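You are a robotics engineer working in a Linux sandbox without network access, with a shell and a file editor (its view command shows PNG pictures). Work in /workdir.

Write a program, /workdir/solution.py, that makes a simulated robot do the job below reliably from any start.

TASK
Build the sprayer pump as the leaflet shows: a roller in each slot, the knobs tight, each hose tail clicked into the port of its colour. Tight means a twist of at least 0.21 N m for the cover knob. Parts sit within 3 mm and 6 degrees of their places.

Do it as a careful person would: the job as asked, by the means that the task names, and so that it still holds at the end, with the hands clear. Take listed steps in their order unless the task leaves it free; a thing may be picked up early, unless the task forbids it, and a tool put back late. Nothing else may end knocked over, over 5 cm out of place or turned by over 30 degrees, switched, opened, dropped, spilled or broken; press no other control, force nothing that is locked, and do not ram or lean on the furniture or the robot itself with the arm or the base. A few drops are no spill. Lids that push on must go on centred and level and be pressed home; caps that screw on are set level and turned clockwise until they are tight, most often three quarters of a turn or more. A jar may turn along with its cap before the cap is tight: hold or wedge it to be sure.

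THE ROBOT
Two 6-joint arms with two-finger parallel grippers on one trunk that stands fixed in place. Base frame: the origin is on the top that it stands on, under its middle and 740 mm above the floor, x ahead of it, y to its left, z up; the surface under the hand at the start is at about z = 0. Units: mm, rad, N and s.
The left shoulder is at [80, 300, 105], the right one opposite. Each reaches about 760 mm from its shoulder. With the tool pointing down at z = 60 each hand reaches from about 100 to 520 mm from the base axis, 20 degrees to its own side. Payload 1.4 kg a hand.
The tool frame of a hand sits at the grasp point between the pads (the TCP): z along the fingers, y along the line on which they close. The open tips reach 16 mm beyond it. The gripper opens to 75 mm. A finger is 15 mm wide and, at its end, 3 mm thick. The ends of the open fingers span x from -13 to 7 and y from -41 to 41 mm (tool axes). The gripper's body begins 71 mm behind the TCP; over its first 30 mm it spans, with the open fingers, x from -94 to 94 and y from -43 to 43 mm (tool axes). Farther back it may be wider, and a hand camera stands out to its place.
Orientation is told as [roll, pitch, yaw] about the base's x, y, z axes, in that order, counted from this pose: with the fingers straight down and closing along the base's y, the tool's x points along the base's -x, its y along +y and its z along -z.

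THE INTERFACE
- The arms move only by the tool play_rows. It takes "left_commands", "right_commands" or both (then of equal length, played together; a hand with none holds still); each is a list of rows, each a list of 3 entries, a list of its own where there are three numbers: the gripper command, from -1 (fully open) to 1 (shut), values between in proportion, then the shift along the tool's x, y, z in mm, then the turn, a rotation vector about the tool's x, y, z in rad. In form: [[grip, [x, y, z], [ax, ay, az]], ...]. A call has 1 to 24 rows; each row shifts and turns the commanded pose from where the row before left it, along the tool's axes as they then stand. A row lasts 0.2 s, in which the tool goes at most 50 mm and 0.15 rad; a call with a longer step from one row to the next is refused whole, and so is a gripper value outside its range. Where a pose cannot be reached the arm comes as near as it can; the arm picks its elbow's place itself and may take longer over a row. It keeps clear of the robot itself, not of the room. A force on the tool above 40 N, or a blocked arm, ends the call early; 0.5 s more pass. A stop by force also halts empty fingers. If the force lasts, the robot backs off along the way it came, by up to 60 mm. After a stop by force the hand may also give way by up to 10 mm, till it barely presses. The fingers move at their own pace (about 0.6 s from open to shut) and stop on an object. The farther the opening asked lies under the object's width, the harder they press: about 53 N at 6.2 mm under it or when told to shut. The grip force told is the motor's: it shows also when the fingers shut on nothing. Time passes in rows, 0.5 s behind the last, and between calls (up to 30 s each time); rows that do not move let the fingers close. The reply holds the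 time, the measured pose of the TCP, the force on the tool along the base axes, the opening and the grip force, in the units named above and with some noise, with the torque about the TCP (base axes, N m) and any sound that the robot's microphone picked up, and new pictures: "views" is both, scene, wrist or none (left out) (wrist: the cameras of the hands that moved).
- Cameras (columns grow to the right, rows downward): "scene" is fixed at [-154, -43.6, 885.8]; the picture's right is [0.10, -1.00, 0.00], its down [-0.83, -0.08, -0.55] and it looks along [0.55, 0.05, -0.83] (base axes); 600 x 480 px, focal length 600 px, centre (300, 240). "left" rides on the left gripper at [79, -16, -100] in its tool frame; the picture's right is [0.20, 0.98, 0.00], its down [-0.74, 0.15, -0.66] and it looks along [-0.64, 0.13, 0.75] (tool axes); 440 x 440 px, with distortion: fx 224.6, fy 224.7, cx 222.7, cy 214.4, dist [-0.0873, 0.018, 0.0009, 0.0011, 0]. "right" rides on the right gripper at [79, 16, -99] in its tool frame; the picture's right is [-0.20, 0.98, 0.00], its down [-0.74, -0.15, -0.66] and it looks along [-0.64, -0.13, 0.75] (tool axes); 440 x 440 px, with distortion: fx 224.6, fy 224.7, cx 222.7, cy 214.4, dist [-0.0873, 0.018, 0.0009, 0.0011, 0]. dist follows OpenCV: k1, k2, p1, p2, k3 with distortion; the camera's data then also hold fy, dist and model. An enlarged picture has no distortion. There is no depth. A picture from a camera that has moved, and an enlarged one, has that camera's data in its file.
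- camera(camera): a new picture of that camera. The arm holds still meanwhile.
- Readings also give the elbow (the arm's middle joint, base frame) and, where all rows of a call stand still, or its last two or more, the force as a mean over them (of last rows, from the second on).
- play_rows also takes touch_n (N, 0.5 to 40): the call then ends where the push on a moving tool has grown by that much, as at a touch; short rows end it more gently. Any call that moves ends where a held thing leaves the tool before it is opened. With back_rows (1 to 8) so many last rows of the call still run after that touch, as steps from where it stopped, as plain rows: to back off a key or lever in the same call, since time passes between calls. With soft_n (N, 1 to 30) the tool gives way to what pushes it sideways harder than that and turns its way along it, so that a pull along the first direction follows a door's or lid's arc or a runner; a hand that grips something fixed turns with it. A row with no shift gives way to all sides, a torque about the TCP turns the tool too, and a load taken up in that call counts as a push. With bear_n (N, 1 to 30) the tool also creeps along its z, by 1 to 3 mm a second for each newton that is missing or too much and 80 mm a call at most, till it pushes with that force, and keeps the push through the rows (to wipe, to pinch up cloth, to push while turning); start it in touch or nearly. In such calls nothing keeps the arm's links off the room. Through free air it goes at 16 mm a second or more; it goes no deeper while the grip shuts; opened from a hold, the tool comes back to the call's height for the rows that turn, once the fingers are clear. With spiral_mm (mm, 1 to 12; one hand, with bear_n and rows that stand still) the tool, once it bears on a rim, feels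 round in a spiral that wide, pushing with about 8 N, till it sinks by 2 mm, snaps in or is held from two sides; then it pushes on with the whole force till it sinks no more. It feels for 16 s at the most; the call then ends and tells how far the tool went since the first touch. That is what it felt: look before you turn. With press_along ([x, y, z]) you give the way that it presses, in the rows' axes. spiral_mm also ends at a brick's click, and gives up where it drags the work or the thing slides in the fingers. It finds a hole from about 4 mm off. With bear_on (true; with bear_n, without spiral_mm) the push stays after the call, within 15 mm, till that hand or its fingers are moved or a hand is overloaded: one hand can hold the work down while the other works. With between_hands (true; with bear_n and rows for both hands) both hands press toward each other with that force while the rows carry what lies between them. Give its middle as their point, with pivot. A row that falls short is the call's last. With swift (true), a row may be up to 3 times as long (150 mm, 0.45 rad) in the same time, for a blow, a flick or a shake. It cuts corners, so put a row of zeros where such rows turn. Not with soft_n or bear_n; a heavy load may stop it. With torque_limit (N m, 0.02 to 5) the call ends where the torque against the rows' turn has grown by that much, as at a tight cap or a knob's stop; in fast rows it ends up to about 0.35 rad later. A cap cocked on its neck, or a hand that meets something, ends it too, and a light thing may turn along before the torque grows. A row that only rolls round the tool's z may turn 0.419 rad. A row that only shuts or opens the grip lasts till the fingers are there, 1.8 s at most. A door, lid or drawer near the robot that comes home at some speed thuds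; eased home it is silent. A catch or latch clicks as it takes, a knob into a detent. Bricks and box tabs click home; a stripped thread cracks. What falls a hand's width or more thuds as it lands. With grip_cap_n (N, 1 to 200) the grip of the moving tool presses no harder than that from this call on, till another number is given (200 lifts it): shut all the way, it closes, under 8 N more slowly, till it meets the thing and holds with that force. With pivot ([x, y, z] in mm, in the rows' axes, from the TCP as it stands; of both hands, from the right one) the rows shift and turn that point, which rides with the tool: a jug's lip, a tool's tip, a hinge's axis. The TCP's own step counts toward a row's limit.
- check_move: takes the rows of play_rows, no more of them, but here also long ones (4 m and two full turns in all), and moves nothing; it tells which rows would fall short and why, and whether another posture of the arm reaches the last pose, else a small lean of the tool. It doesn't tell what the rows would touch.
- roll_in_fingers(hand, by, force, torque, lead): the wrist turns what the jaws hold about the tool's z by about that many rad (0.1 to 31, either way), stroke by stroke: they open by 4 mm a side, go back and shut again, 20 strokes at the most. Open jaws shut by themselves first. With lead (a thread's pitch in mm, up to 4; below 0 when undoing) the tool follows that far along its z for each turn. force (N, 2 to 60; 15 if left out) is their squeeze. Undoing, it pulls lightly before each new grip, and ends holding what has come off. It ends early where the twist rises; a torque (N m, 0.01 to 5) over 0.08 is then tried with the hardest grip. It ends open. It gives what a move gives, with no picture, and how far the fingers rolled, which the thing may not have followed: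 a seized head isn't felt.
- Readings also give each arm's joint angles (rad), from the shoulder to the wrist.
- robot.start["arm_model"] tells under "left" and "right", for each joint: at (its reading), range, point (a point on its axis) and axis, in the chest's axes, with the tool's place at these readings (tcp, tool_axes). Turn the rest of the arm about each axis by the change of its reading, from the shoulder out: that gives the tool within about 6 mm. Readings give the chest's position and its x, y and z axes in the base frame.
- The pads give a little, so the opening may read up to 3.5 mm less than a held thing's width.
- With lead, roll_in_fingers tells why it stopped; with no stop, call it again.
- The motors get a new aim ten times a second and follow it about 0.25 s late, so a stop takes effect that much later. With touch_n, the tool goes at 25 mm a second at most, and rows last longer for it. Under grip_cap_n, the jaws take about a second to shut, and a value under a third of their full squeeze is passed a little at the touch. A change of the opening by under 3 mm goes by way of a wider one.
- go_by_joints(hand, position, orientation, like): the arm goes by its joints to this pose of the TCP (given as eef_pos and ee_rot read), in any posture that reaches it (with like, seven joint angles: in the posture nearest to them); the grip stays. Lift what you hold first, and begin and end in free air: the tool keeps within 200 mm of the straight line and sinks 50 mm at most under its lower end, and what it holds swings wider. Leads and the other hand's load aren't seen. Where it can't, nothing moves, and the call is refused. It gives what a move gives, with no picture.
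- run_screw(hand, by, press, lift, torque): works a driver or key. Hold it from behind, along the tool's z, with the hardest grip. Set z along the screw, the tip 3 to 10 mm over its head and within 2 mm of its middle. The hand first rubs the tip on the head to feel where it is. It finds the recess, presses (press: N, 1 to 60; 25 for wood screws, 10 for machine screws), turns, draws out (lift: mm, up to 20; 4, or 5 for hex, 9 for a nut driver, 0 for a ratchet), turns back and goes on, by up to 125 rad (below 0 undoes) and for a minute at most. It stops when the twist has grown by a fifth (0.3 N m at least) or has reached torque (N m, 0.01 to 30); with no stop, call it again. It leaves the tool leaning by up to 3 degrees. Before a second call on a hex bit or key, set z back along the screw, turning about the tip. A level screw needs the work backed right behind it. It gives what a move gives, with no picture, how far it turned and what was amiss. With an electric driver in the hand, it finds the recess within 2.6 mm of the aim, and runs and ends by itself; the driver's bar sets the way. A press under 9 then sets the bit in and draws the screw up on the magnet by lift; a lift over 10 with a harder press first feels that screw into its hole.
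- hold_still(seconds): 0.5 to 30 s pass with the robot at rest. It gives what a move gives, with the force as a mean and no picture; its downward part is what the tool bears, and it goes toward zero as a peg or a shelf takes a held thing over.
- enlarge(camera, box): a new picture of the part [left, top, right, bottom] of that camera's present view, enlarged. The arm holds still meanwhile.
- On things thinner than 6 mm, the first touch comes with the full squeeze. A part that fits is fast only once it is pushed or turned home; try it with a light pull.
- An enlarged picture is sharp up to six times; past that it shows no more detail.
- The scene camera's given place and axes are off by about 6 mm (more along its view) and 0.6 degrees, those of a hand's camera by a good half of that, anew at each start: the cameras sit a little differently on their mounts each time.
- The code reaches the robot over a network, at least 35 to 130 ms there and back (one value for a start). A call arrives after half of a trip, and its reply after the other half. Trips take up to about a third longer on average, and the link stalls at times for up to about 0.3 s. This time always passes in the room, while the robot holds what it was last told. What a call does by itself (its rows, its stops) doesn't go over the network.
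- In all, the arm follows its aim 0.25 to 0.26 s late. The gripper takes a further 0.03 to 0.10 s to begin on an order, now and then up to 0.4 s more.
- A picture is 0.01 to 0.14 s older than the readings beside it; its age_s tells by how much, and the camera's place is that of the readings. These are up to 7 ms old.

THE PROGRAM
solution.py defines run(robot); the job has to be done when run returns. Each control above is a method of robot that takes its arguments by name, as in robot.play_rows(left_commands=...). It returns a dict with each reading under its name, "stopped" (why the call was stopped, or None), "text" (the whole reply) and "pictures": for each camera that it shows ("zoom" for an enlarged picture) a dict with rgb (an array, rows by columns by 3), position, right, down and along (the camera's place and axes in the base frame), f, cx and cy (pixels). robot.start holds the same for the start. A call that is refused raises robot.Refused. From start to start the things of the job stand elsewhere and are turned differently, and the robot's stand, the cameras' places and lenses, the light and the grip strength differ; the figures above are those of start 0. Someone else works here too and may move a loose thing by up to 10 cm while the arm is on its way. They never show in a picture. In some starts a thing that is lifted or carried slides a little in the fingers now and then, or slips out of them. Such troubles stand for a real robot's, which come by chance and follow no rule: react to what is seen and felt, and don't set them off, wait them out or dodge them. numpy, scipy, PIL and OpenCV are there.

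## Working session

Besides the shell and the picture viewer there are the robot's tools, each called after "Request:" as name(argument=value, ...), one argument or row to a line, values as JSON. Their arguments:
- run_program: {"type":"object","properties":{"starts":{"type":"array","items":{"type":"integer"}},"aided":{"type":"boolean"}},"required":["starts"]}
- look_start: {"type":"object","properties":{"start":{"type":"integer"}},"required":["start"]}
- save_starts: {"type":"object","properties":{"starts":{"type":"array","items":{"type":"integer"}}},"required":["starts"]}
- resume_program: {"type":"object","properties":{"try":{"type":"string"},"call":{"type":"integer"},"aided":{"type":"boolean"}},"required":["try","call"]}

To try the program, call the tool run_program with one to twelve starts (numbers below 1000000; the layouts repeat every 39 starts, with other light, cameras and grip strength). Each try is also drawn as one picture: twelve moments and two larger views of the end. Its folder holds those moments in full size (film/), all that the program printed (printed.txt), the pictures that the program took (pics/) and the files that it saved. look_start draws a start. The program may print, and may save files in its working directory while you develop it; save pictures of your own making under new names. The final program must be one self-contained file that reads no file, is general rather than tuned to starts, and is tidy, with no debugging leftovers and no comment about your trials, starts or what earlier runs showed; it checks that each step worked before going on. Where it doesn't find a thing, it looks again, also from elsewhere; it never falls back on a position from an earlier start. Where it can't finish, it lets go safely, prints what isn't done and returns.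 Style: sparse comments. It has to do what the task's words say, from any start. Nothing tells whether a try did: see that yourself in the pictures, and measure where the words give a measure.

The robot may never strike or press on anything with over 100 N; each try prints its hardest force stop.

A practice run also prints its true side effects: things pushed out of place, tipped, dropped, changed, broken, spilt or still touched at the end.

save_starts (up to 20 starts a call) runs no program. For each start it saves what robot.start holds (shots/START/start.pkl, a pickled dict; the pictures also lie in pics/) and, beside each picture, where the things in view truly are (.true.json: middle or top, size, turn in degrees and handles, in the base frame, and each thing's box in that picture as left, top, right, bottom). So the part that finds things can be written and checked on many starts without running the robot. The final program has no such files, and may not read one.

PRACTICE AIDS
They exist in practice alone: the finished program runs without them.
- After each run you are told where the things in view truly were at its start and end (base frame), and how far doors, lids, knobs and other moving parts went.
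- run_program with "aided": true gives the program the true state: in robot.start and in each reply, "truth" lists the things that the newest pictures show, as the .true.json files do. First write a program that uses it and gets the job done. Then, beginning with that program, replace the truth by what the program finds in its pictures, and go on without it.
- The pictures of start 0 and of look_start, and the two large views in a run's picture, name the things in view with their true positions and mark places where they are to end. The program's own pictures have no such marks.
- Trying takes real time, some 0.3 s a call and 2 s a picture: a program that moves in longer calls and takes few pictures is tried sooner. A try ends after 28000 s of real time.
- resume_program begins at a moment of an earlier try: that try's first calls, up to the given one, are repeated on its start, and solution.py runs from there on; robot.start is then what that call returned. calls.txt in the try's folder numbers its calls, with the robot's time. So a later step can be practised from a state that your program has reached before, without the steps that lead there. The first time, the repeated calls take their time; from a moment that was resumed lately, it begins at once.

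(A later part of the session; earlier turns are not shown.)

View /tmp/m.png

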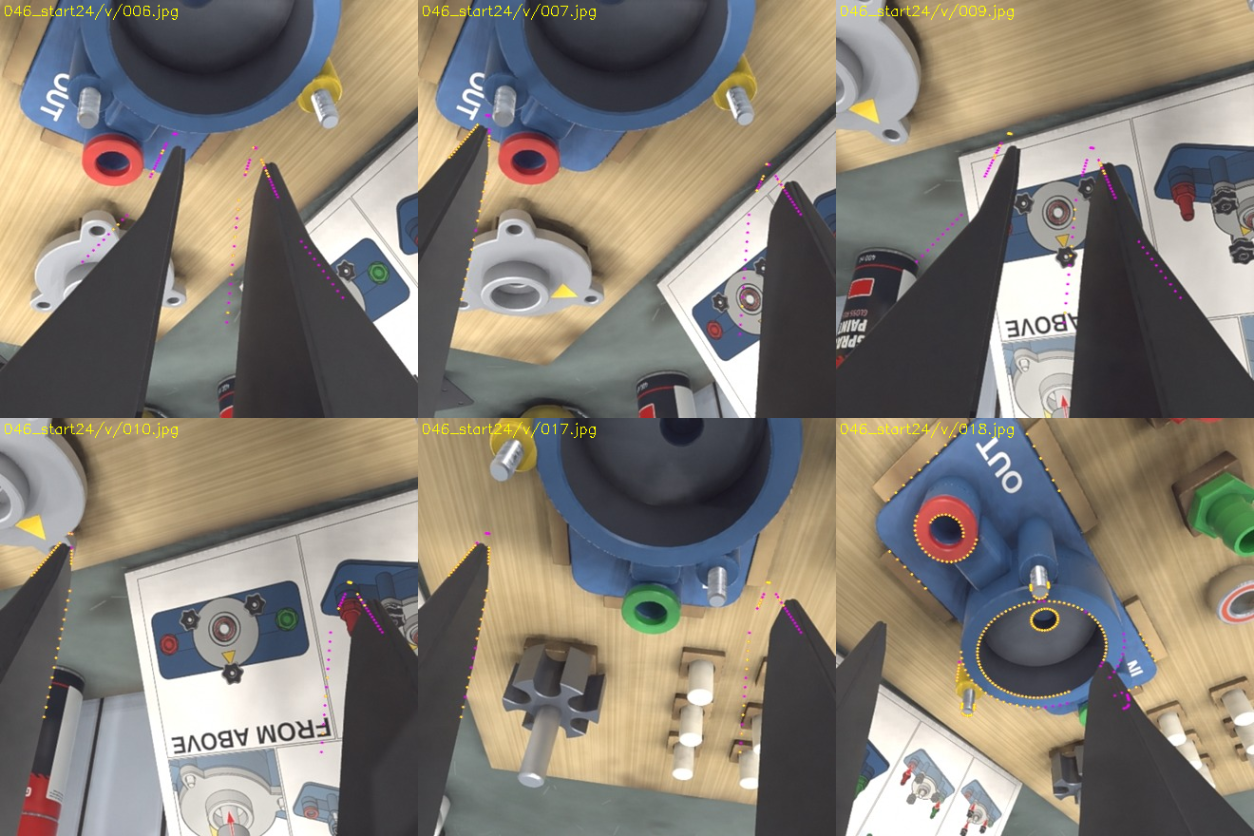

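```bash
cd /workdir && ls && wc -l src/*.py && cat src/e_job.py
```

```text
build.sh
dev
final_045.py
mont.py
pics
runs
shots
solution.py
src
src_025
src_026
src_028
src_032
src_044
start0
tmp
   89 src/a_geom.py
  244 src/b_shapes.py
  125 src/c_vision.py
  284 src/d_arm.py
  621 src/e_job.py
 1363 total
# ---------------------------------------------------------------- parts

# Each part's frame sits in the middle of its top. shapes: its outline standing, held and fitted;
# top: its height on the board; seated: in the pump; depth: how far down the fingertips reach;
# period: its symmetry; bulk: enclosing cylinders (radius, low, high); patch: its (hue, size, z)
# from afar; edges: how many outline points prove it.
Part = namedtuple('Part', 'name count shapes top seated width depth period bulk patch edges')
Shapes = namedtuple('Shapes', 'standing held fitted')
ROTOR = Part('rotor', 1, Shapes(rotor_shape, rotor_shape, seated_rotor_shape), 106, 116.5, 16, 30, PI / 3,
             ((33, -82, -51), (8.5, -92, 0)), ('dark', 18, -66), 70)
ROLLER = Part('roller', 6, Shapes(roller_shape, whole_roller_shape, seated_roller_shape), 45, 65.6, 16, 9, 0,
              ((8.5, -31, 0),), ('pale', 6, -9), 25)
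COVER = Part('cover', 1, Shapes(cover_shape, cover_shape, seated_cover_shape), 51, 91.2, 46, 11, 2 * PI,
             ((53, -25, -15), (23.5, -15, 0)), ('blue', 15, -13), 110)
BEARING = Part('bearing', 1, Shapes(bearing_shape, bearing_shape, seated_bearing_shape), 34, 96.2, 32, 9, 0,
               ((16.5, -20, 0),), ('ungreen', 9, -2), 65)
KNOB = Part('knob', 3, Shapes(knob_shape, knob_shape, knob_shape), 38, 100.3, 31, 9, PI / 3,
            ((16.5, -24, 0),), ('dark', 9, -6), 50)
TAILS = {hue: Part(f'{hue} hose tail', 1,
                   Shapes(*(partial(shape, hue=hue) for shape in (tail_shape, whole_tail_shape, seated_tail_shape))),
                   72, 98.2, 16.5, 27, PI / 3, ((14.5, -42, -32), (9, -58, 0)), (hue, 9, -27), 45) for hue in PORTS}
PARTS = (ROTOR, ROLLER, COVER, BEARING, KNOB, *TAILS.values())
HOUSING = [(0, 0, 48, 0, RIM), *((x, y, 4.5, 0, STUD) for x, y, _ in STUDS),
           *((x, y, 10, 0, RIM) for x, y, _ in STUDS), *((x, y, 15.5, 0, PORT) for x, y, _ in PORTS.values())]
Way = namedtuple('Way', 'cost yaw swing leeway')
TIP, EDGE = 16.0, 5.5  # the fingers' end and their near edge, from the TCP
PROBES = ((0, 0), (0, 0), (-1.6, 0), (1.6, 0), (0, 1.6), (0, -1.6), (-2.8, 1), (-2.8, -1), (2.8, 1), (2.8, -1))


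class Thing:
    """One part: where it is, where it can be put back, and where it would land if let go."""

    def __init__(self, part, pose):
        self.part, self.pose, self.home, self.landing = part, pose, pose, None

    @property
    def place(self):
        return self.pose[:3, 3]

    @property
    def length(self):
        return -min(low for _, low, _ in self.part.bulk)

    @property
    def posts(self):
        centres = [moved(self.pose, UP * (low + high) / 2) for _, low, high in self.part.bulk]
        return [(x, y, radius, z - (high - low) / 2, z + (high - low) / 2)
                for (x, y, z), (radius, low, high) in zip(centres, self.part.bulk)]


def grasp_of(part, yaw, tilt):
    """The tool's pose in the part's frame."""
    return hand_pose(-part.depth * UP, yaw, tilt) @ frame(-TIP * UP)


def clearance(tool, width, posts):
    corners = np.array(hand_hulls(width)[:4])
    shares = np.linspace(0, 1, 8)[:, None, None, None]
    rims = np.concatenate([corners, (corners + corners[:, [2, 3, 0, 1, 6, 7, 4, 5]]) / 2], 1)
    fingers = shares * rims[:, [0, 1, 2, 3, 8, 9]] + (1 - shares) * rims[:, [4, 5, 6, 7, 12, 13]]
    body = np.stack(np.meshgrid(np.linspace(-94, 94, 15), np.linspace(-43, 43, 7), -68), -1)
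    points, posts = moved(tool, np.r_[fingers.reshape(-1, 1, 3), body.reshape(-1, 1, 3)]), np.array(posts)
    return np.maximum(norm(points[..., :2] - posts[:, :2], axis=2) - posts[:, 2], points[..., 2] - posts[:, 4]).min()


def seek(view, part, place, radius, yaws=None):
    """The best fit of an upright part near a place."""
    yaws = np.arange(0, part.period + 1e-6, .2) if yaws is None else yaws
    finds = [find for find in view.search(part.shapes.standing, upright(place), radius, yaws)[:2] if find[0] > .22]
    fits = [fit([(view, part.shapes.standing)], pose, (5, 3, .02, .15), reach=3) for _, pose in finds]
    return max(fits, key=lambda found: found.count, default=Fit(upright(place), 0, 0))


def proven(found, part):
    return found.share > .62 and found.count >= part.edges


# ---------------------------------------------------------------- the job

def park(arm):
    """Lifts the idle hand and swings it to its own side."""
    arm.sweep(*(arm.eased(hand_pose(arm.shoulder + 200 * heading(yaw) + 260 * UP, yaw, 0))
                for yaw in (arm.bearing(arm.tool[:3, 3]), .35 * np.sign(arm.shoulder[1]))))


class Job:
    def __init__(self, robot):
        self.robot, self.arm = robot, Arm(robot, 'left')
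        self.loose, self.fitted, self.flaws = [], [], []
        self.held, self.hold, self.grasp, self.pump = None, np.eye(4), np.eye(4), np.eye(4)

    def lookout(self, bearing, radius=290, height=200):
        return self.arm.eased(hand_pose(self.arm.shoulder + radius * heading(bearing) + height * UP, bearing, 0))

    def sighting(self, view, finds):
        fits = [fit([(view, empty_pump_shape)], pose, (10, 10, .06, .1), reach=7)
                for _, pose in sorted(finds, key=lambda find: -find[0])[:2]]
        best = max(fits, key=lambda found: found.count, default=None)
        if best and best.share > .62 and best.count > 130:
            pump = fit([(view, empty_pump_shape)], best.pose, (10, 10, .1, .1), reach=1.5).pose
            return [(self.arm.motors, self.arm.side, inv(pump) @ view.camera)]
        return []

    def find_pump(self):
        arm = self.arm
        for radius in (290, 220):
            for bearing in np.array([-.6, -.2, -1., .2, -1.4]):
                arm.sweep(self.lookout(bearing, radius))
                view = arm.look()
                for place in view.blobs('blue', 35, 40)[:3]:
                    finds = view.search(empty_pump_shape, upright(place * (1, 1, 0)), 60, np.arange(48) * PI / 24)
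                    sightings = self.sighting(view, finds)
                    if sightings:
                        return arm.calibrate(sightings)
        raise Failure('the pump housing was not found')

    def calibrate(self):
        """Looks at the pump from all round, and at the fingertips, to learn the arm's errors."""
        arm, sightings, fingers = self.arm, [], []
        bearing = arm.bearing(MID)
        for turn, tilt, back, side, height in (
                (0, .2, 20, 0, 185), (0, .3, 0, -20, 150), (-.6, .15, 10, 50, 150), (-1.3, .1, 0, 0, 160),
                (-.7, .3, -30, -50, 170), (0, 0, 90, -70, 150), (0, .1, 70, 70, 135), (0, .4, -30, 90, 190),
                (.6, .3, -20, 50, 165), (1.3, .1, 0, 0, 150), (.6, .1, 20, -50, 140), (0, 0, 40, 0, 125)):
            place = -back * heading(bearing + turn) + side * heading(bearing + PI / 2) + height * UP
            arm.sweep(arm.eased(hand_pose(place, bearing + turn, tilt)))
            view = arm.look(45 * UP, 125)
            sightings += self.sighting(view, view.search(empty_pump_shape, np.eye(4), 24, (-.1, 0, .1)))
            if sightings:
                arm.calibrate(sightings)
            if abs(turn) > .5 and side <= 0:
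                fingers += [self.finger_sight(width) for width in (20, 75)]
        if len(sightings) < 6:
            raise Failure('the pump housing was not seen well enough')
        self.find_fingers(fingers)
        arm.calibrate(sightings)

    def finger_sight(self, width):
        arm = self.arm
        arm.open_to(width)
        view = arm.look(arm.tool[:3, 3], 52)
        view.camera, view.free[5:-5, 5:-5] = arm.mount, 1
        return view, partial(finger_shape, width=arm.width)

    def find_fingers(self, sights):
        starts = [view.search(shape, np.eye(4), 9)[0][1] for view, shape in sights]
        best = max((fit(sights, np.eye(4), (4, 4, .005, .005), start, 2) for start in starts), key=lambda found: found.count)
        if best.share > .4:
            self.arm.mount = inv(best.pose) @ self.arm.mount

    def missing(self, part):
        return part.count - sum(thing.part is part for thing in self.loose + self.fitted)

    def spot(self, view):
        """Takes note of the parts in a view that are not yet known."""
        def free(place, room):
            on_pump = abs(place[0]) < 110 and abs(place[1]) < 50
            return not on_pump and norm(place) < 450 and all(norm((place - thing.place)[:2]) > room for thing in self.loose)

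        for part in PARTS:
            hue, size, z = part.patch
            for place in [place for place in view.blobs(hue, size, part.top + z) if free(place, 15)][:part.count + 5]:
                if self.missing(part):
                    found = seek(view, part, place - z * UP, 1.4 * size + 4)
                    if proven(found, part) and free(found.pose[:3, 3], 15):
                        self.loose.append(Thing(part, upright((*found.pose[:2, 3], part.top), yaw_of(found.pose))))

    def survey(self):
        arm = self.arm
        for radius, turns in ((290, (.45, 0, -.4, -.75, .8)), (350, (.65, .25, -.2, -.6)), (220, (-.7, -.2, .3, .8))):
            for turn in turns:
                if any(map(self.missing, PARTS)):
                    self.travel(self.lookout(arm.bearing(MID) + turn, radius))
                    self.spot(arm.look(moved(arm.tool @ arm.mount, (0, -42, 100)), 54))

    def posts(self, but=None):
        return HOUSING + [post for thing in self.loose + self.fitted if thing is not but for post in thing.posts]

    def screens(self, but=None):
        return [post for thing in self.loose + self.fitted if thing is not but for post in thing.posts]

    def overhead(self, pose):
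        """The pose, raised if need be so that hand and load pass over everything on the board."""
        low = moved(self.hold, -self.held.length * UP) if self.held else TIP * UP
        rise = max(post[4] for post in self.posts(self.held)) + 22 - moved(pose, low)[2]
        return self.arm.eased(raised(pose, max(rise, 0)))

    def travel(self, target):
        arm = self.arm
        tops = [(self.overhead(pose), pose) for pose in (arm.tool, target)]
        if not arm.sweep(*(top for top, pose in tops if top[2, 3] > pose[2, 3] + 3), target):
            raise Failure('the arm was stopped on its way')

    def ways(self, thing, pose, rise, tilt, gap, budget=np.inf):
        """Each way for the hand to stand at a part's pose and above it."""
        arm, posts, ways = self.arm, self.posts(thing), []
        for yaw in np.arange(48) * PI / 24:
            swing = wrap(yaw_of(pose) + yaw - arm.bearing(pose[:3, 3]))
            if abs(swing) > min(2.1, budget):
                continue
            tool = pose @ grasp_of(thing.part, yaw, tilt)
            room = min(clearance(tool, thing.part.width + more, posts) for more in (0, gap))
            cost = abs(swing) + max(0, 6 - room)
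            leeway = arm.leeway(raised(tool, rise)) if room > 1 and cost < budget else 0
            leeway = min(leeway, arm.leeway(tool)) if leeway > .025 else 0
            if leeway > .025:
                ways.append(Way(cost + 40 * max(0, .1 - leeway), yaw, swing, leeway))
        return ways

    def plan(self, thing, seat, drop, high):
        """Chooses a grasp, and the seat turned to suit it, that the arm reaches at both ends."""
        period, plans = thing.part.period, [(np.inf, 0, 0, 0)]
        for tilt in sorted(np.arange(-5, 14) * .06, key=abs):
            low, budget = drop and drop + EDGE * abs(tilt), min(plans)[0] - 6 * abs(tilt)
            ends = self.ways(thing, raised(seat, low), high - low, tilt, 8, budget)
            starts = self.ways(thing, thing.pose, 22, tilt, 22, budget - min(ends).cost) if ends else []
            plans += [(6 * abs(tilt) + start.cost + end.cost, tilt, start.yaw, end.yaw) for start in starts for end in ends
                      if not period or abs(wrap(end.yaw - start.yaw, period)) < .01]
        if len(plans) == 1:
            raise Failure('there is no way to hold it')
        _, tilt, start, end = min(plans)
        return grasp_of(thing.part, start, tilt), seat @ upright(MID, end - start)

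    def plan_strokes(self, thing, seat):
        """Chooses a grasp, the seat turned to where a stroke begins, and the stroke's angle."""
        plans = []
        for tilt in np.arange(1, 12) * .06:
            if plans and min(plans)[0] < 4 * tilt - PI:
                break
            starts = self.ways(thing, thing.pose, 22, tilt, 22)
            swings = np.sort([way.swing for way in self.ways(thing, seat, 14, tilt, 16) if way.leeway > LEEWAY])
            run = max(np.split(swings, np.flatnonzero(np.diff(swings) > .2) + 1), key=len)
            if starts and len(run) > 4:
                angle = min(np.ptp(run), PI)
                plans.append((4 * tilt - angle, tilt, min(starts).yaw, run.mean() + angle / 2, angle))
        if not plans:
            raise Failure('there is no way to turn it')
        _, tilt, yaw, first, angle = min(plans)
        return grasp_of(thing.part, yaw, tilt), upright(seat[:3, 3], self.arm.bearing(seat[:3, 3]) + first - yaw), angle

    def gaze(self, thing, margin=8):
        radius = max(radius for radius, _, _ in thing.part.bulk)
        return self.arm.look(moved(thing.pose, -.5 * thing.length * UP), .5 * thing.length + radius + margin, self.screens(thing))

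    def recognise(self, thing, place, radius, yaws=None):
        """The pose of an upright part that is expected near a place, or None."""
        view, fits = self.gaze(thing), []
        for rise in (0, 3, -3):
            if all(found.share < .75 for found in fits):
                fits.append(seek(view, thing.part, place + rise * UP, radius, yaws))
        best = max(fits, key=lambda found: found.count)
        if best.share > .5 and best.count > thing.part.edges / 2:
            return upright(best.pose[:3, 3], yaw_of(best.pose))

    def locate(self, thing, radius):
        turns = np.array([0, -.1, .1] if thing.part.period else [0])
        pose = self.recognise(thing, thing.place, radius, yaw_of(thing.pose) + turns)
        if pose is None:
            self.loose.remove(thing)
            raise Failure('it is no longer where it was')
        thing.pose = thing.home = pose

    def pick(self, thing, grasp):
        arm, part = self.arm, thing.part
        arm.aim_grip(part.width + 22)
        self.travel(arm.eased(raised(thing.pose @ grasp, part.depth + 40)))
        self.locate(thing, 14)
        arm.slide(arm.eased(raised(thing.pose @ grasp, part.depth + 8)))
        arm.settle(TIP * UP, 1.2)
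        self.locate(thing, 4)
        for _ in range(2):
            arm.slide(thing.pose @ grasp)
            arm.settle(TIP * UP, 1.2)
            self.locate(thing, 4)
            if norm((inv(grasp) @ inv(thing.pose) @ arm.tool)[:3, 3]) < 2:
< truncated lines 299-321 >
...thing.pose for lean in (0, -.15, .15, -.3, .3)]
            finds = [find for pose in leaning for drop in range(0, thing.part.depth + 4, 6)
                     for find in view.search(shape, raised(pose, -drop), 7)]
            fits = [fit([(view, shape)], pose, (4, 4, .08, .1)) for _, pose in sorted(finds, key=lambda find: -find[0])[:4]]
            found = max([found] + [other for other in fits if other.share > max(.65, found.share + .2)],
                        key=lambda other: other.count)
        if found.share > .5:
            thing.pose, self.hold = found.pose, inv(self.arm.tool) @ found.pose
        return found.share > .5

    def check_hold(self, strictly=False):
        if not self.find_hold() and strictly:
            raise Failure('it is not seen in the fingers')
        if self.depth < max(4.5, self.held.part.depth - 10) or lean_of(self.grasp @ self.hold) > .1:
            raise Failure('it has slid in the fingers')

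    def follow_pump(self, view, shape, edges):
        """Updates the pump's pose from a view. Gives the share of its outline that was seen."""
        found = fit([(view, shape)], self.pump, (3, 2, .01, .02), reach=4)
        if found.share > .5 and found.count > edges:
            self.pump = found.pose
        return found.share

    def check_pump(self):
        if self.held:
            self.held.pose = self.arm.tool @ self.hold
        cover = next((thing for thing in self.fitted if thing.part is COVER), None)
        view = self.arm.look(50 * UP, 120, self.screens(cover) + (self.held.posts if self.held else []))
        if self.follow_pump(view, closed_pump_shape if cover else pump_shape, 50) < .3:
            raise Failure('the pump is not seen where it was')

    def check_rotor(self):
        rotor = self.fitted[0]
        screens = [post for thing in self.loose + [self.held] if thing for post in thing.posts]
        view = self.arm.look(moved(self.pump, AXLE + RIM * UP), 48, screens)
        seat = self.pump @ upright(AXLE + ROTOR.seated * UP, yaw_of(rotor.pose))
        found = fit([(view, seated_rotor_shape)], seat, (.7, .4, .003, .06), reach=3)
        if found.share > .5 and found.count > 30:
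            pose = inv(self.pump) @ found.pose
            rotor.pose = upright((*pose[:2, 3], ROTOR.seated), yaw_of(pose))

    def inspect(self, thing, swings=(None, 1, -1, 0)):
        """How far off its seat a part is seen, from other sides too if need be; None if it is not there."""
        arm, part, seat = self.arm, thing.part, self.pump @ thing.pose
        shaft = [(*moved(self.pump, AXLE)[:2], 9, RIM, ROTOR.seated)] if part in (ROLLER, BEARING) else []
        play, yaws = 11 if part is ROLLER else 4, np.arange(-3, 4) * .15 if part.period else (0,)
        for swing in swings:
            if swing is not None:
                yaw = arm.bearing(seat[:3, 3]) + swing
                self.travel(self.overhead(hand_pose(seat[:3, 3] + 30 * heading(yaw), yaw, 0)))
            view = arm.look(moved(seat, min(0, part.patch[2] + 9) * UP), 2 * part.patch[1] + 24, shaft)
            if part is ROLLER:
                self.follow_pump(view, pump_shape, 30)
                seat = self.pump @ thing.pose
            if len(view.outline(part.shapes.fitted, seat)) > 24:
                merit, pose = view.search(part.shapes.fitted, seat, play + 2, yaws)[0]
                if merit > (.65 if part is ROLLER else .35) and norm((pose - seat)[:3, 3]) < play:
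                    return (fit([(view, part.shapes.fitted)], pose, (2, .1, .003, .01), reach=1.5).pose - seat)[:3, 3]

    def sits(self, thing, seat):
        """Counts a part as fitted if it is seen in that seat."""
        self.fitted.append(thing)
        thing.pose = seat
        offset = self.inspect(thing)
        if offset is None:
            self.fitted.pop()
        elif thing.part is ROLLER and not self.nudge(thing, offset):
            self.flaws.append('the seating of a roller')
        return offset is not None

    def bring(self, thing, grasp, seat, high):
        """Picks a part up and holds it `high` over its seat."""
        arm = self.arm
        self.pick(thing, grasp)
        self.travel(self.overhead(raised(self.pump @ seat, high + 10) @ inv(self.hold)))
        thing.landing = raised(seat, 8.7 * (thing.part is KNOB))
        self.check_hold()
        arm.slide(arm.eased(raised(self.pump @ seat, high + 10) @ inv(self.hold)))
        arm.settle(self.foot, 2.5)
        arm.slide(raised(self.pump @ seat, high) @ inv(self.hold), pace=5)
        self.check_hold()
        self.check_pump()

    def fetch(self, part, seat, drop, high):
        """Brings the nearest such part over its seat, which comes back turned to suit the grasp."""
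        thing = self.nearest(part, self.arm.shoulder)
        grasp, seat = self.plan(thing, seat, drop, high)
        self.bring(thing, grasp, seat, high)
        return seat

    @property
    def foot(self):
        return moved(self.hold, -self.held.length * UP)

    @property
    def depth(self):
        return -moved(inv(self.hold), TIP * UP)[2]

    def lower(self, seat, until, gate=-9, force=8):
        return self.arm.lower(self.pump @ seat @ inv(self.hold), self.foot, until, gate, force)

    def insert(self, seat, until, gate, enough, force=8):
        """Lowers the held part through a gate. Where it lands higher than `enough`, looks again and tries close by."""
        arm = self.arm
        for ahead, aside in PROBES:
            sight = moved(arm.tool, self.foot) - moved(arm.tool, arm.mount[:3, 3])
            bearing = np.arctan2(sight[1], sight[0])
            aim = frame(ahead * heading(bearing) + aside * heading(bearing + PI / 2)) @ seat
            height = self.lower(aim, until, gate, force)
            if height < enough:
                return aim
            arm.slide(raised(self.pump @ seat, max(height, gate) + 12) @ inv(self.hold), pace=5)
            arm.slide(raised(self.pump @ seat, max(height, gate) + 9) @ inv(self.hold))
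            self.check_hold()
            self.check_pump()
        raise Failure('it would not go in')

    def let_go(self):
        arm, part = self.arm, self.held.part
        arm.open_to(part.width + 8)
        self.held = None
        arm.slide(arm.eased(raised(arm.tool, part.depth + 10)), pace=6)

    def release(self, seat):
        thing = self.held
        self.let_go()
        if not self.sits(thing, seat):
            raise Failure('it is not in its place')

    def nearest(self, part, place):
        things = [thing for thing in self.loose if thing.part is part]
        if not things:
            raise Failure('it was not found')
        return min(things, key=lambda thing: norm((thing.place - place)[:2]))

    def fit_rotor(self):
        seat = self.fetch(ROTOR, upright(AXLE + ROTOR.seated * UP), 0, 44)
        self.insert(frame(-.4 * AXLE) @ seat, 22, 31.6, 25)
        self.check_hold()
        self.check_pump()
        self.insert(seat, -2, 10, 2.5)
        self.release(seat)

    def slot(self, index):
        return upright(moved(self.fitted[0].pose, SLOT * heading(index * PI / 3)) * (1, 1, 0) + ROLLER.seated * UP)

    def fit_roller(self):
        empty = [index for index in range(6)
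                 if all(norm(thing.place - self.slot(index)[:3, 3]) > 10 for thing in self.fitted)]
        index = min(empty, key=lambda index: norm(self.slot(index)[:3, 3] - self.arm.shoulder))
        seat = self.fetch(ROLLER, self.slot(index), 11.5, 44)
        self.check_rotor()
        seat[:3, 3] = self.slot(index)[:3, 3]
        self.insert(seat, self.depth + 2.5 + EDGE * (PI - lean_of(self.grasp)), 30.5, 22)
        self.release(seat)

    def nudge(self, roller, offset):
        """Draws a roller that stands out of its slot back in, with the shut fingers flat on its top. True if it is home."""
        arm, out = self.arm, (roller.place - AXLE) * (1, 1, 0) / SLOT
        tips = Thing(ROLLER._replace(width=0, depth=-4), upright(roller.place))
        for beyond in (1.5, .5, 2.5, 0, 3):
            ways = self.ways(tips, tips.pose, 10, 0, 0) if offset is not None and offset @ out > 2.5 else []
            if not ways:
                break
            way = max(ways, key=lambda way: heading(way.yaw) @ out + 10 * min(way.leeway, .06))
            touch = hand_pose(roller.place + offset + beyond * out + TIP * UP, way.yaw, 0)
            arm.aim_grip(0)
            self.travel(arm.eased(raised(self.pump @ touch, 24)))
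            arm.settle(TIP * UP, 1.5)
            arm.slide(raised(self.pump @ touch, 12), pace=5)
            self.check_pump()
            arm.lower(self.pump @ touch, TIP * UP, -4, 1, 4)
            for _ in range(3):
                left = (moved(inv(self.pump) @ arm.tool, TIP * UP) - roller.place) @ out + 5
                arm.slide(frame(-max(left, 0) * out) @ arm.wanted, pace=1.5, bear_n=3)
            arm.slide(arm.eased(raised(arm.wanted, 30)), pace=4)
            arm.adrift = True
            arm.aim_grip(ROLLER.width + 22)
            offset = self.inspect(roller, (1, -1, 0))
        return offset is not None and offset @ out < 3

    def fit_cover(self):
        seat = self.fetch(COVER, upright(AXLE + COVER.seated * UP), 0, 62)
        self.insert(seat, 31, 50, 34)
        self.check_hold()
        self.check_pump()
        self.insert(seat, -2, 18.7, 2)
        self.release(seat)

    def fit_bearing(self):
        seat = self.fetch(BEARING, upright(AXLE + BEARING.seated * UP), 4.6, 54)
        self.insert(seat, 27, 42, 30)
        self.check_hold()
        self.check_pump()
        self.insert(seat, 6, 15, 9)
        self.release(seat)

    def regrip(self, seat, grasp):
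        """Lets go of the knob, turns the hand back and takes it again. Gives its height over the seat."""
        arm, knob = self.arm, self.held
        knob.pose = arm.tool @ self.hold
        arm.open_to(KNOB.width + 16)
        if arm.adrift:
            arm.anchor()
        arm.twist(self.foot, wrap(yaw_of(seat @ grasp @ inv(arm.wanted)) - PI / 2) + PI / 2)
        stud = moved(self.pump, seat[:3, 3])
        seen = self.recognise(knob, np.r_[stud[:2], knob.place[2]], 4)
        if seen is None or norm(seen[:2, 3] - stud[:2]) > 5:
            raise Failure('it is not seen on its stud')
        place = np.r_[(seen[:2, 3] + stud[:2]) / 2, seen[2, 3]]
        self.hold, knob.landing = inv(grasp), raised(seat, place[2] - stud[2])
        arm.slide(upright(place, yaw_of(seat)) @ grasp)
        arm.settle(self.foot, 1.8, 3)
        arm.clasp(KNOB.width)
        return place[2] - stud[2]

    def tighten(self, idle, steps):
        """Turns on by small steps. True once the twist is about twice what is asked."""
        for _ in range(steps):
            self.arm.twist(self.foot, -.06)
            if self.arm.read('torque')[2] > idle + .45:
                return True
        return False

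    def fit_knob(self, stud):
        arm, knob = self.arm, self.nearest(KNOB, stud)
        grasp, seat, angle = self.plan_strokes(knob, upright(stud + KNOB.seated * UP))
        if norm((knob.place - stud)[:2]) < 10:
            self.straddle(self.pump @ upright(knob.place, yaw_of(seat)) @ grasp, KNOB)
            self.loose.remove(knob)
            self.held, self.hold, knob.home = knob, inv(grasp), None
            self.regrip(seat, grasp)
        else:
            self.bring(knob, grasp, seat, 22)
            self.insert(seat, -2, 8.7, 10)
            knob.home = None
        idles = [.1]
        for _ in range(int(9 * 2 * PI / angle)):
            free = arm.twist(self.foot, -angle, torque_limit=.25)
            if free:
                idles.append(arm.read('torque')[2])
            height = self.regrip(seat, grasp)
            if not free and self.tighten(np.median(idles), min(14, int(angle / .06))):
                if height > 4:
                    raise Failure('it is tight before it is down')
                return self.release(seat)
            if not free:
                self.regrip(seat, grasp)
        raise Failure('it would not come tight')

    def fit_tail(self, hue):
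        arm = self.arm
        seat = self.fetch(TAILS[hue], upright(PORTS[hue] + TAILS[hue].seated * UP), 0, 34)
        arm.sound = ''
        aim = self.insert(seat, -1.5, 16.5, 6)
        for force in (15, 22):
            if 'snap' not in arm.sound:
                self.lower(aim, -5, force=force)
        if 'snap' not in arm.sound:
            raise Failure('it did not click in')
        self.release(seat)

    def put_back(self):
        arm, home = self.arm, self.held.home
        if norm((moved(arm.tool, self.foot) - home[:3, 3])[:2]) > 20:
            arm.slide(raised(arm.tool, 25), pace=5)
            self.travel(arm.eased(raised(home, 30) @ inv(self.hold)))
            self.find_hold()
        arm.slide(raised(home, max(0, (arm.tool @ self.hold - home)[2, 3])) @ inv(self.hold), pace=5)
        self.lower(inv(self.pump) @ home, 0, 10)
        self.let_go()

    def free_hand(self):
        """Puts back what the hand carries. Where that can't be, opens, lifts and looks if the part is on the pump."""
        arm, thing = self.arm, self.held
        arm.adrift = True
        if thing and thing.home is not None and arm.least > 0:
            with suppress(Failure):
                return self.put_back()
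        self.held = None
        arm.open_to(arm.width + 12)
        arm.slide(arm.eased(raised(arm.tool, 40)), pace=8)
        if thing and thing.landing is not None and self.sits(thing, thing.landing):
            if thing.part in (KNOB, *TAILS.values()):
                self.loose.append(self.fitted.pop())

    def attempt(self, name, step):
        count = len(self.fitted)
        for again in range(6):
            try:
                if again:
                    self.free_hand()
                    self.survey()
                return len(self.fitted) > count or step()
            except Failure as trouble:
                print(f'{name}: {trouble}')
        self.free_hand()
        raise Failure(f'gave up on the {name}')

    def steps(self):
        return [('rotor', self.fit_rotor),
                *((f'roller {n + 1}', self.fit_roller) for n in range(6)),
                ('cover', self.fit_cover), ('bearing', self.fit_bearing),
                *((f'knob {n + 1}', partial(self.fit_knob, stud)) for n, stud in enumerate(STUDS)),
                *((f'{hue} hose tail', partial(self.fit_tail, hue)) for hue in PORTS)]


def run(robot):
    job = Job(robot)
    steps = job.steps()
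    try:
        park(Arm(robot, 'right'))
        job.find_pump()
        job.calibrate()
        job.survey()
        while steps:
            job.attempt(*steps[0])
            steps.pop(0)
    except Failure as trouble:
        print(f'Stopped: {trouble}')
    with suppress(Failure):
        job.travel(job.lookout(job.arm.bearing(MID) + .5))
    undone = job.flaws + [name for name, _ in steps]
    print('Not done: ' + ', '.join(undone) if undone else 'The pump is built.')
```

```bash
cd /workdir && sed -n 296,324p src/e_job.py && cat src/d_arm.py
```

```text
        found = fit([(view, shape)], thing.pose, (1.5, 1.5, .02, .05))
        if found.share < .55:
            leaning = [pinch @ frame(MID, (0, lean, 0)) @ inv(pinch) @ thing.pose for lean in (0, -.15, .15, -.3, .3)]
            finds = [find for pose in leaning for drop in range(0, thing.part.depth + 4, 6)
                     for find in view.search(shape, raised(pose, -drop), 7)]
            fits = [fit([(view, shape)], pose, (4, 4, .08, .1)) for _, pose in sorted(finds, key=lambda find: -find[0])[:4]]
            found = max([found] + [other for other in fits if other.share > max(.65, found.share + .2)],
                        key=lambda other: other.count)
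        if found.share > .5:
            thing.pose, self.hold = found.pose, inv(self.arm.tool) @ found.pose
        return found.share > .5

    def check_hold(self, strictly=False):
        if not self.find_hold() and strictly:
            raise Failure('it is not seen in the fingers')
        if self.depth < max(4.5, self.held.part.depth - 10) or lean_of(self.grasp @ self.hold) > .1:
            raise Failure('it has slid in the fingers')

    def follow_pump(self, view, shape, edges):
        """Updates the pump's pose from a view. Gives the share of its outline that was seen."""
        found = fit([(view, shape)], self.pump, (3, 2, .01, .02), reach=4)
        if found.share > .5 and found.count > edges:
            self.pump = found.pose
        return found.share

    def check_pump(self):
        if self.held:
            self.held.pose = self.arm.tool @ self.hold
        cover = next((thing for thing in self.fitted if thing.part is COVER), None)
# ---------------------------------------------------------------- arm

BACKLASH = np.array([.0024, .0003, .0003, .001, .0015, .0012])
LEEWAY = .08


def camera_pose(picture):
    axes = np.stack([picture['right'], picture['down'], picture['along']], 1)
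    return frame(picture['position'], Rotation.from_matrix(axes).as_matrix())


class Arm:
    """One arm, with a model of where its tool truly is for given joint readings."""

    def __init__(self, robot, hand):
        self.robot, self.hand, self.reply = robot, hand, robot.start
        model, chest = robot.start['arm_model'][hand], np.array(robot.start['chest position'])
        self.used = norm(model['axis'], axis=1) > .5
        self.home, self.limits, self.axes, self.points = (
            np.array(model[key], float)[self.used] for key in ('at', 'range', 'axis', 'point'))
        self.axes /= norm(self.axes, axis=1)[:, None]
        self.points += chest
        self.rest = frame(model['tcp'] + chest, Rotation.from_matrix(np.transpose(model['tool_axes'])).as_matrix())
        self.lens = {key: robot.start['pictures'][hand][key] for key in ('f', 'cx', 'cy', 'dist')}
        self.size = robot.start['pictures'][hand]['rgb'].shape[0]
        self.told_mount = self.mount = inv(self.told()) @ camera_pose(robot.start['pictures'][hand])
        self.shots = 1
        self.base, self.flange = np.eye(4), np.eye(4)
        self.offsets, self.backlash, self.side = np.zeros(6), np.zeros(6), np.zeros(6)
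        self.angles, self.grip = self.home, -1.0
        self.least, self.sound = -np.inf, ''
        self.take_stock(True)

    def read(self, name):
        return self.reply[f'{self.hand}_{name}']

    def told(self):
        return frame(self.read('eef_pos'), Rotation.from_euler('xyz', self.read('ee_rot')).as_matrix() @ DOWNWARD)

    def take_stock(self, stopped):
        """Tracks the motors, and the side of its backlash on which each one lies."""
        angles = np.array(self.read('joint angles'))[self.used]
        self.side, self.angles = np.clip(self.side + (angles - self.angles) / .0025, -1, 1), angles
        self.motors = self.solve(self.told(), angles, self.chain)
        if stopped:
            self.aim, self.goal, self.trim = self.told(), self.joints, self.motors - self.joints
            self.adrift = True

    def anchor(self):
        """Rows are relative to an aim that a stop leaves unknown; an absolute move on the spot sets it anew."""
        self.take_stock(True)
        with suppress(self.robot.Refused):
            self.reply = self.robot.go_by_joints(hand=self.hand, position=list(self.read('eef_pos')),
                                                 orientation=list(self.read('ee_rot')), like=list(self.read('joint angles')))
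            self.take_stock(False)
            self.adrift = False

    def chain(self, joints):
        pose, axes, points = np.eye(4), np.zeros((6, 3)), np.zeros((6, 3))
        for i, angle in enumerate(joints - self.home):
            axes[i], points[i] = pose[:3, :3] @ self.axes[i], moved(pose, self.points[i])
            turn = rot(self.axes[i] * angle)
            pose = pose @ frame(self.points[i] - turn @ self.points[i], turn)
        return pose @ self.rest, axes, points

    def true_chain(self, joints):
        pose, axes, points = self.chain(joints + self.offsets)
        return self.base @ pose @ self.flange, axes @ self.base[:3, :3].T, moved(self.base, points)

    def solve(self, target, joints=None, chain=None):
        joints = self.goal if joints is None else joints
        for _ in range(30):
            pose, axes, points = (chain or self.true_chain)(joints)
            miss = np.r_[target[:3, 3] - pose[:3, 3], 200 * turn_of(target @ inv(pose))]
            if np.abs(miss).max() < .005:
                return joints
            slopes = np.c_[np.cross(axes, pose[:3, 3] - points), 200 * axes]
            step = np.linalg.solve(slopes @ slopes.T + 4 * np.eye(6), slopes @ miss)
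            joints = joints + step * min(1, .4 / np.abs(step).max())
        return np.full(6, np.nan)

    def reach(self, target):
        """The joints for a pose, found from a posture that faces it."""
        joints = self.home.copy()
        pose, axes, _ = self.true_chain(joints)
        joints[0] += axes[0, 2] * wrap(self.bearing(target[:3, 3]) - self.bearing(pose[:3, 3]))
        return self.solve(target, joints)

    def leeway(self, target):
        """How far the pose keeps the joints off their limits, and the elbow off being too straight for fine work."""
        joints = self.reach(target)
        return np.nan_to_num(np.r_[joints - self.limits[:, 0], self.limits[:, 1] - joints, (joints[2] - .4) / 5].min())

    @property
    def shoulder(self):
        return moved(self.base, self.points[0]) * (1, 1, 0)

    def bearing(self, place):
        away = place - self.shoulder
        return np.arctan2(away[1], away[0])

    def eased(self, target):
        """The pose, leaning outward just as much as the wrist needs."""
        axis = heading(self.bearing(target[:3, 3]) - PI / 2)
        for lean in np.arange(0, 1, .03):
            pose = frame(target[:3, 3], rot(axis * lean) @ target[:3, :3])
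            if self.leeway(pose) > LEEWAY:
                return pose
        raise Failure('a place is out of reach')

    @property
    def joints(self):
        return self.motors - self.backlash * self.side

    @property
    def tool(self):
        return self.true_chain(self.joints)[0]

    @property
    def wanted(self):
        return self.true_chain(self.goal)[0]

    @property
    def width(self):
        return self.read('grip_width')

    @property
    def force(self):
        return self.base[:3, :3] @ self.read('force')

    def play(self, path, **options):
        """Runs through joint goals, one a row. False if the robot stopped short."""
        if not np.isfinite(path).all():
            raise Failure('a move is out of reach')
        for first in range(0, len(path), 24):
            rows, aim = [], self.aim
            for joints in path[first:first + 24]:
                pose = self.chain(joints + self.trim)[0]
                step, aim = twist_of(inv(aim) @ pose), pose
                rows.append([self.grip, step[:3].tolist(), step[3:].tolist()])
            try:
                self.reply = self.robot.play_rows(**{f'{self.hand}_commands': rows}, **options)
            except self.robot.Refused as refusal:
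                raise Failure(f'a move was refused: {refusal}')
            self.aim, self.goal = aim, joints
            stopped = bool(self.reply['stopped']) or 'approached as far as' in self.reply['text']
            self.take_stock(stopped)
            self.sound = self.reply['text'].partition('heard:')[2].partition('\n')[0] or self.sound
            if self.width < self.least:
                self.least = -np.inf
                raise Failure('it slipped out of the fingers')
            if stopped:
                return False
        return True

    def sweep(self, *targets):
        """Goes through poses by the joints, starting and ending gently."""
        if self.adrift:
            self.anchor()
        path = [self.goal]
        for target in targets:
            start, end = path[-1], self.reach(target)
            if not np.isfinite(end).all():
                raise Failure('a place is out of reach')
            poses = [self.chain(joints)[0] for joints in np.linspace(start, end, 7)]
            steps = np.array([twist_of(inv(a) @ b) for a, b in zip(poses, poses[1:])])
            rows = 6 * 1.57 * max(norm(steps[:, :3], axis=1).max() / 40, norm(steps[:, 3:], axis=1).max() / .11)
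            path += [start + (end - start) * (1 - np.cos(s)) / 2 for s in np.linspace(0, PI, int(rows) + 2)[1:]]
        self.trim = np.zeros(6)
        return self.play(path + path[-1:])

    def slide(self, target, pace=12.0, **options):
        """Goes straight to a pose, by `pace` mm a row at most."""
        start = self.wanted
        shift, turn = target[:3, 3] - start[:3, 3], turn_of(inv(start) @ target)
        path = [self.goal]
        for s in np.linspace(0, 1, int(max(norm(shift) / pace, norm(turn) / .08)) + 2)[1:]:
            path.append(self.solve(frame(start[:3, 3] + s * shift, start[:3, :3] @ rot(s * turn)), path[-1]))
        return self.play(path[1:], **options)

    def twist(self, point, angle, **options):
        """Turns the hand about the vertical through a point of the tool."""
        start = self.wanted
        axis, path = frame(moved(start, point)), [self.goal]
        for turn in np.linspace(0, angle, int(abs(angle) / .135) + 2)[1:]:
            path.append(self.solve(axis @ upright(MID, turn) @ inv(axis) @ start, path[-1]))
        return self.play(path[1:], **options)

    def miss(self, point):
        """How far a point of the tool lags behind its goal."""
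        return moved(self.wanted, point) - moved(self.tool, point)

    def correct(self, shift, point):
        """Shifts the next moves by the three big joints, whose friction matters least."""
        pose, axes, points = self.true_chain(self.joints)
        slopes = np.cross(axes, moved(pose, point) - points)[:3]
        self.trim = np.clip(self.trim + np.r_[np.linalg.solve(slopes.T, shift), 0, 0, 0], -.06, .06)

    def settle(self, point, within, tries=8):
        """Trims the joints till a point of the tool is near its goal."""
        if norm(turn_of(inv(self.tool) @ self.wanted)) > .015:
            self.trim = np.clip(self.trim + .7 * (self.goal - self.joints), -.06, .06)
            self.play([self.goal])
        miss = np.zeros(3)
        for _ in range(tries):
            last, miss = miss, self.miss(point)
            if norm(miss * (1, 1, .6)) < within:
                return
            self.correct((.45 if miss @ last < 0 else .8) * miss, point)
            self.play([self.goal])
        if norm(self.miss(point)[:2]) > 5:
            raise Failure('the hand does not get to its place')

    def lower(self, home, point, until, gate, force):
        """Brings a point of the tool straight down till it is `until` above home, or lands. Gives its height."""
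        end = moved(home, point)
        aimed = moved(self.wanted, point)[2] - end[2]
        frictions, last, stalls, waits = [2.5, 2.5], np.inf, 0, 0
        while True:
            off, push = moved(self.tool, point) - end, self.force[2] - np.clip(np.median(frictions), 0, 7)
            if gate + 1 < off[2] < gate + 5 and norm(off[:2]) > .7 and waits < 5:
                waits += 1
            else:
                if off[2] > last - .7:
                    stalls += 1
                else:
                    stalls, last = 0, off[2]
                    frictions.append(self.force[2])
                if off[2] < until or stalls > (2 if off[2] < 1.5 else 3) + 4 * (push < force / 2):
                    return off[2]
                aimed -= min(np.clip((force - push) / 3.5, -1, 2.5), off[2] - until + 1)
            self.correct(.6 * self.miss(point) * (1, 1, 0), point)
            self.play([self.solve(raised(home, aimed))])

    def aim_grip(self, width):
        self.grip, self.least = float(np.clip(1 - width / 37.5, -1, 1)), -np.inf

    def open_to(self, width):
        self.aim_grip(width)
        self.play([self.goal] * 3)

    def clasp(self, width):
        """Shuts the fingers on something that wide, and from then on watches that it stays."""
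        self.open_to(0)
        if not width - 4.5 < self.width < width + 2.5:
            raise Failure('the fingers missed it')
        self.least = width - 7

    def look(self, place=None, radius=0, posts=()):
        """An enlarged picture round a place, or the whole view."""
        half, middle = self.size / 2, np.full(2, self.size / 2)
        if place is not None:
            local = moved(inv(self.tool @ self.mount), place)
            ray, lens = local[:2] / max(local[2], 1), self.lens
            bend = 1 + lens['dist'][0] * min(ray @ ray, 2) + lens['dist'][1] * min(ray @ ray, 2) ** 2
            half = int(np.clip(lens['f'] * radius / max(local[2], 1), 37, half))
            middle = np.clip(lens['f'] * bend * ray + (lens['cx'], lens['cy']), half, self.size - half).round()
        box = [int(edge) for edge in (*(middle - half), *(middle + half))]
        picture = self.robot.enlarge(camera=self.hand, box=box)['pictures']['zoom']
        self.shots += 1
        drift = twist_of(inv(self.told() @ self.told_mount) @ camera_pose(picture)) / self.shots
        self.told_mount = self.told_mount @ frame(drift[:3], drift[3:])
        self.motors = self.solve(camera_pose(picture) @ inv(self.told_mount), self.motors, self.chain)
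        tool = self.tool
        return View(picture, tool @ self.mount, [moved(tool, hull) for hull in hand_hulls(self.width)], posts)

    def calibrate(self, sightings):
        """Fits the arm's errors to (motors, backlash sides, true camera pose) sightings."""
        motors, _, camera = sightings[0]
        told = self.chain(motors)[0] @ self.mount @ inv(camera)
        base, rim = inv(upright(told[:3, 3], yaw_of(told))), frame(RIM * UP)
        spread = np.r_[[30] * 3, .01, .01, .2, [.06] * 6, BACKLASH * .5 + .0004, [1] * 3, [.006] * 3]

        def misses(scaled):
            x = scaled * spread
            self.base, self.flange = base @ frame(x[:3], x[3:6]), frame(x[18:21], x[21:])
            self.offsets, self.backlash = x[6:12], BACKLASH + x[12:18]
            errors = [twist_of(inv(rim) @ self.true_chain(motors - self.backlash * side)[0] @ self.mount @ inv(camera) @ rim)
                      for motors, side, camera in sightings]
            errors = np.array(errors) / np.repeat([.4, .002], 3)
            return np.r_[(errors / (1 + (errors / 4) ** 2) ** .25).ravel(), scaled]

        return misses(least_squares(misses, np.zeros(24), max_nfev=20).x)[:-24].reshape(-1, 6)
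```

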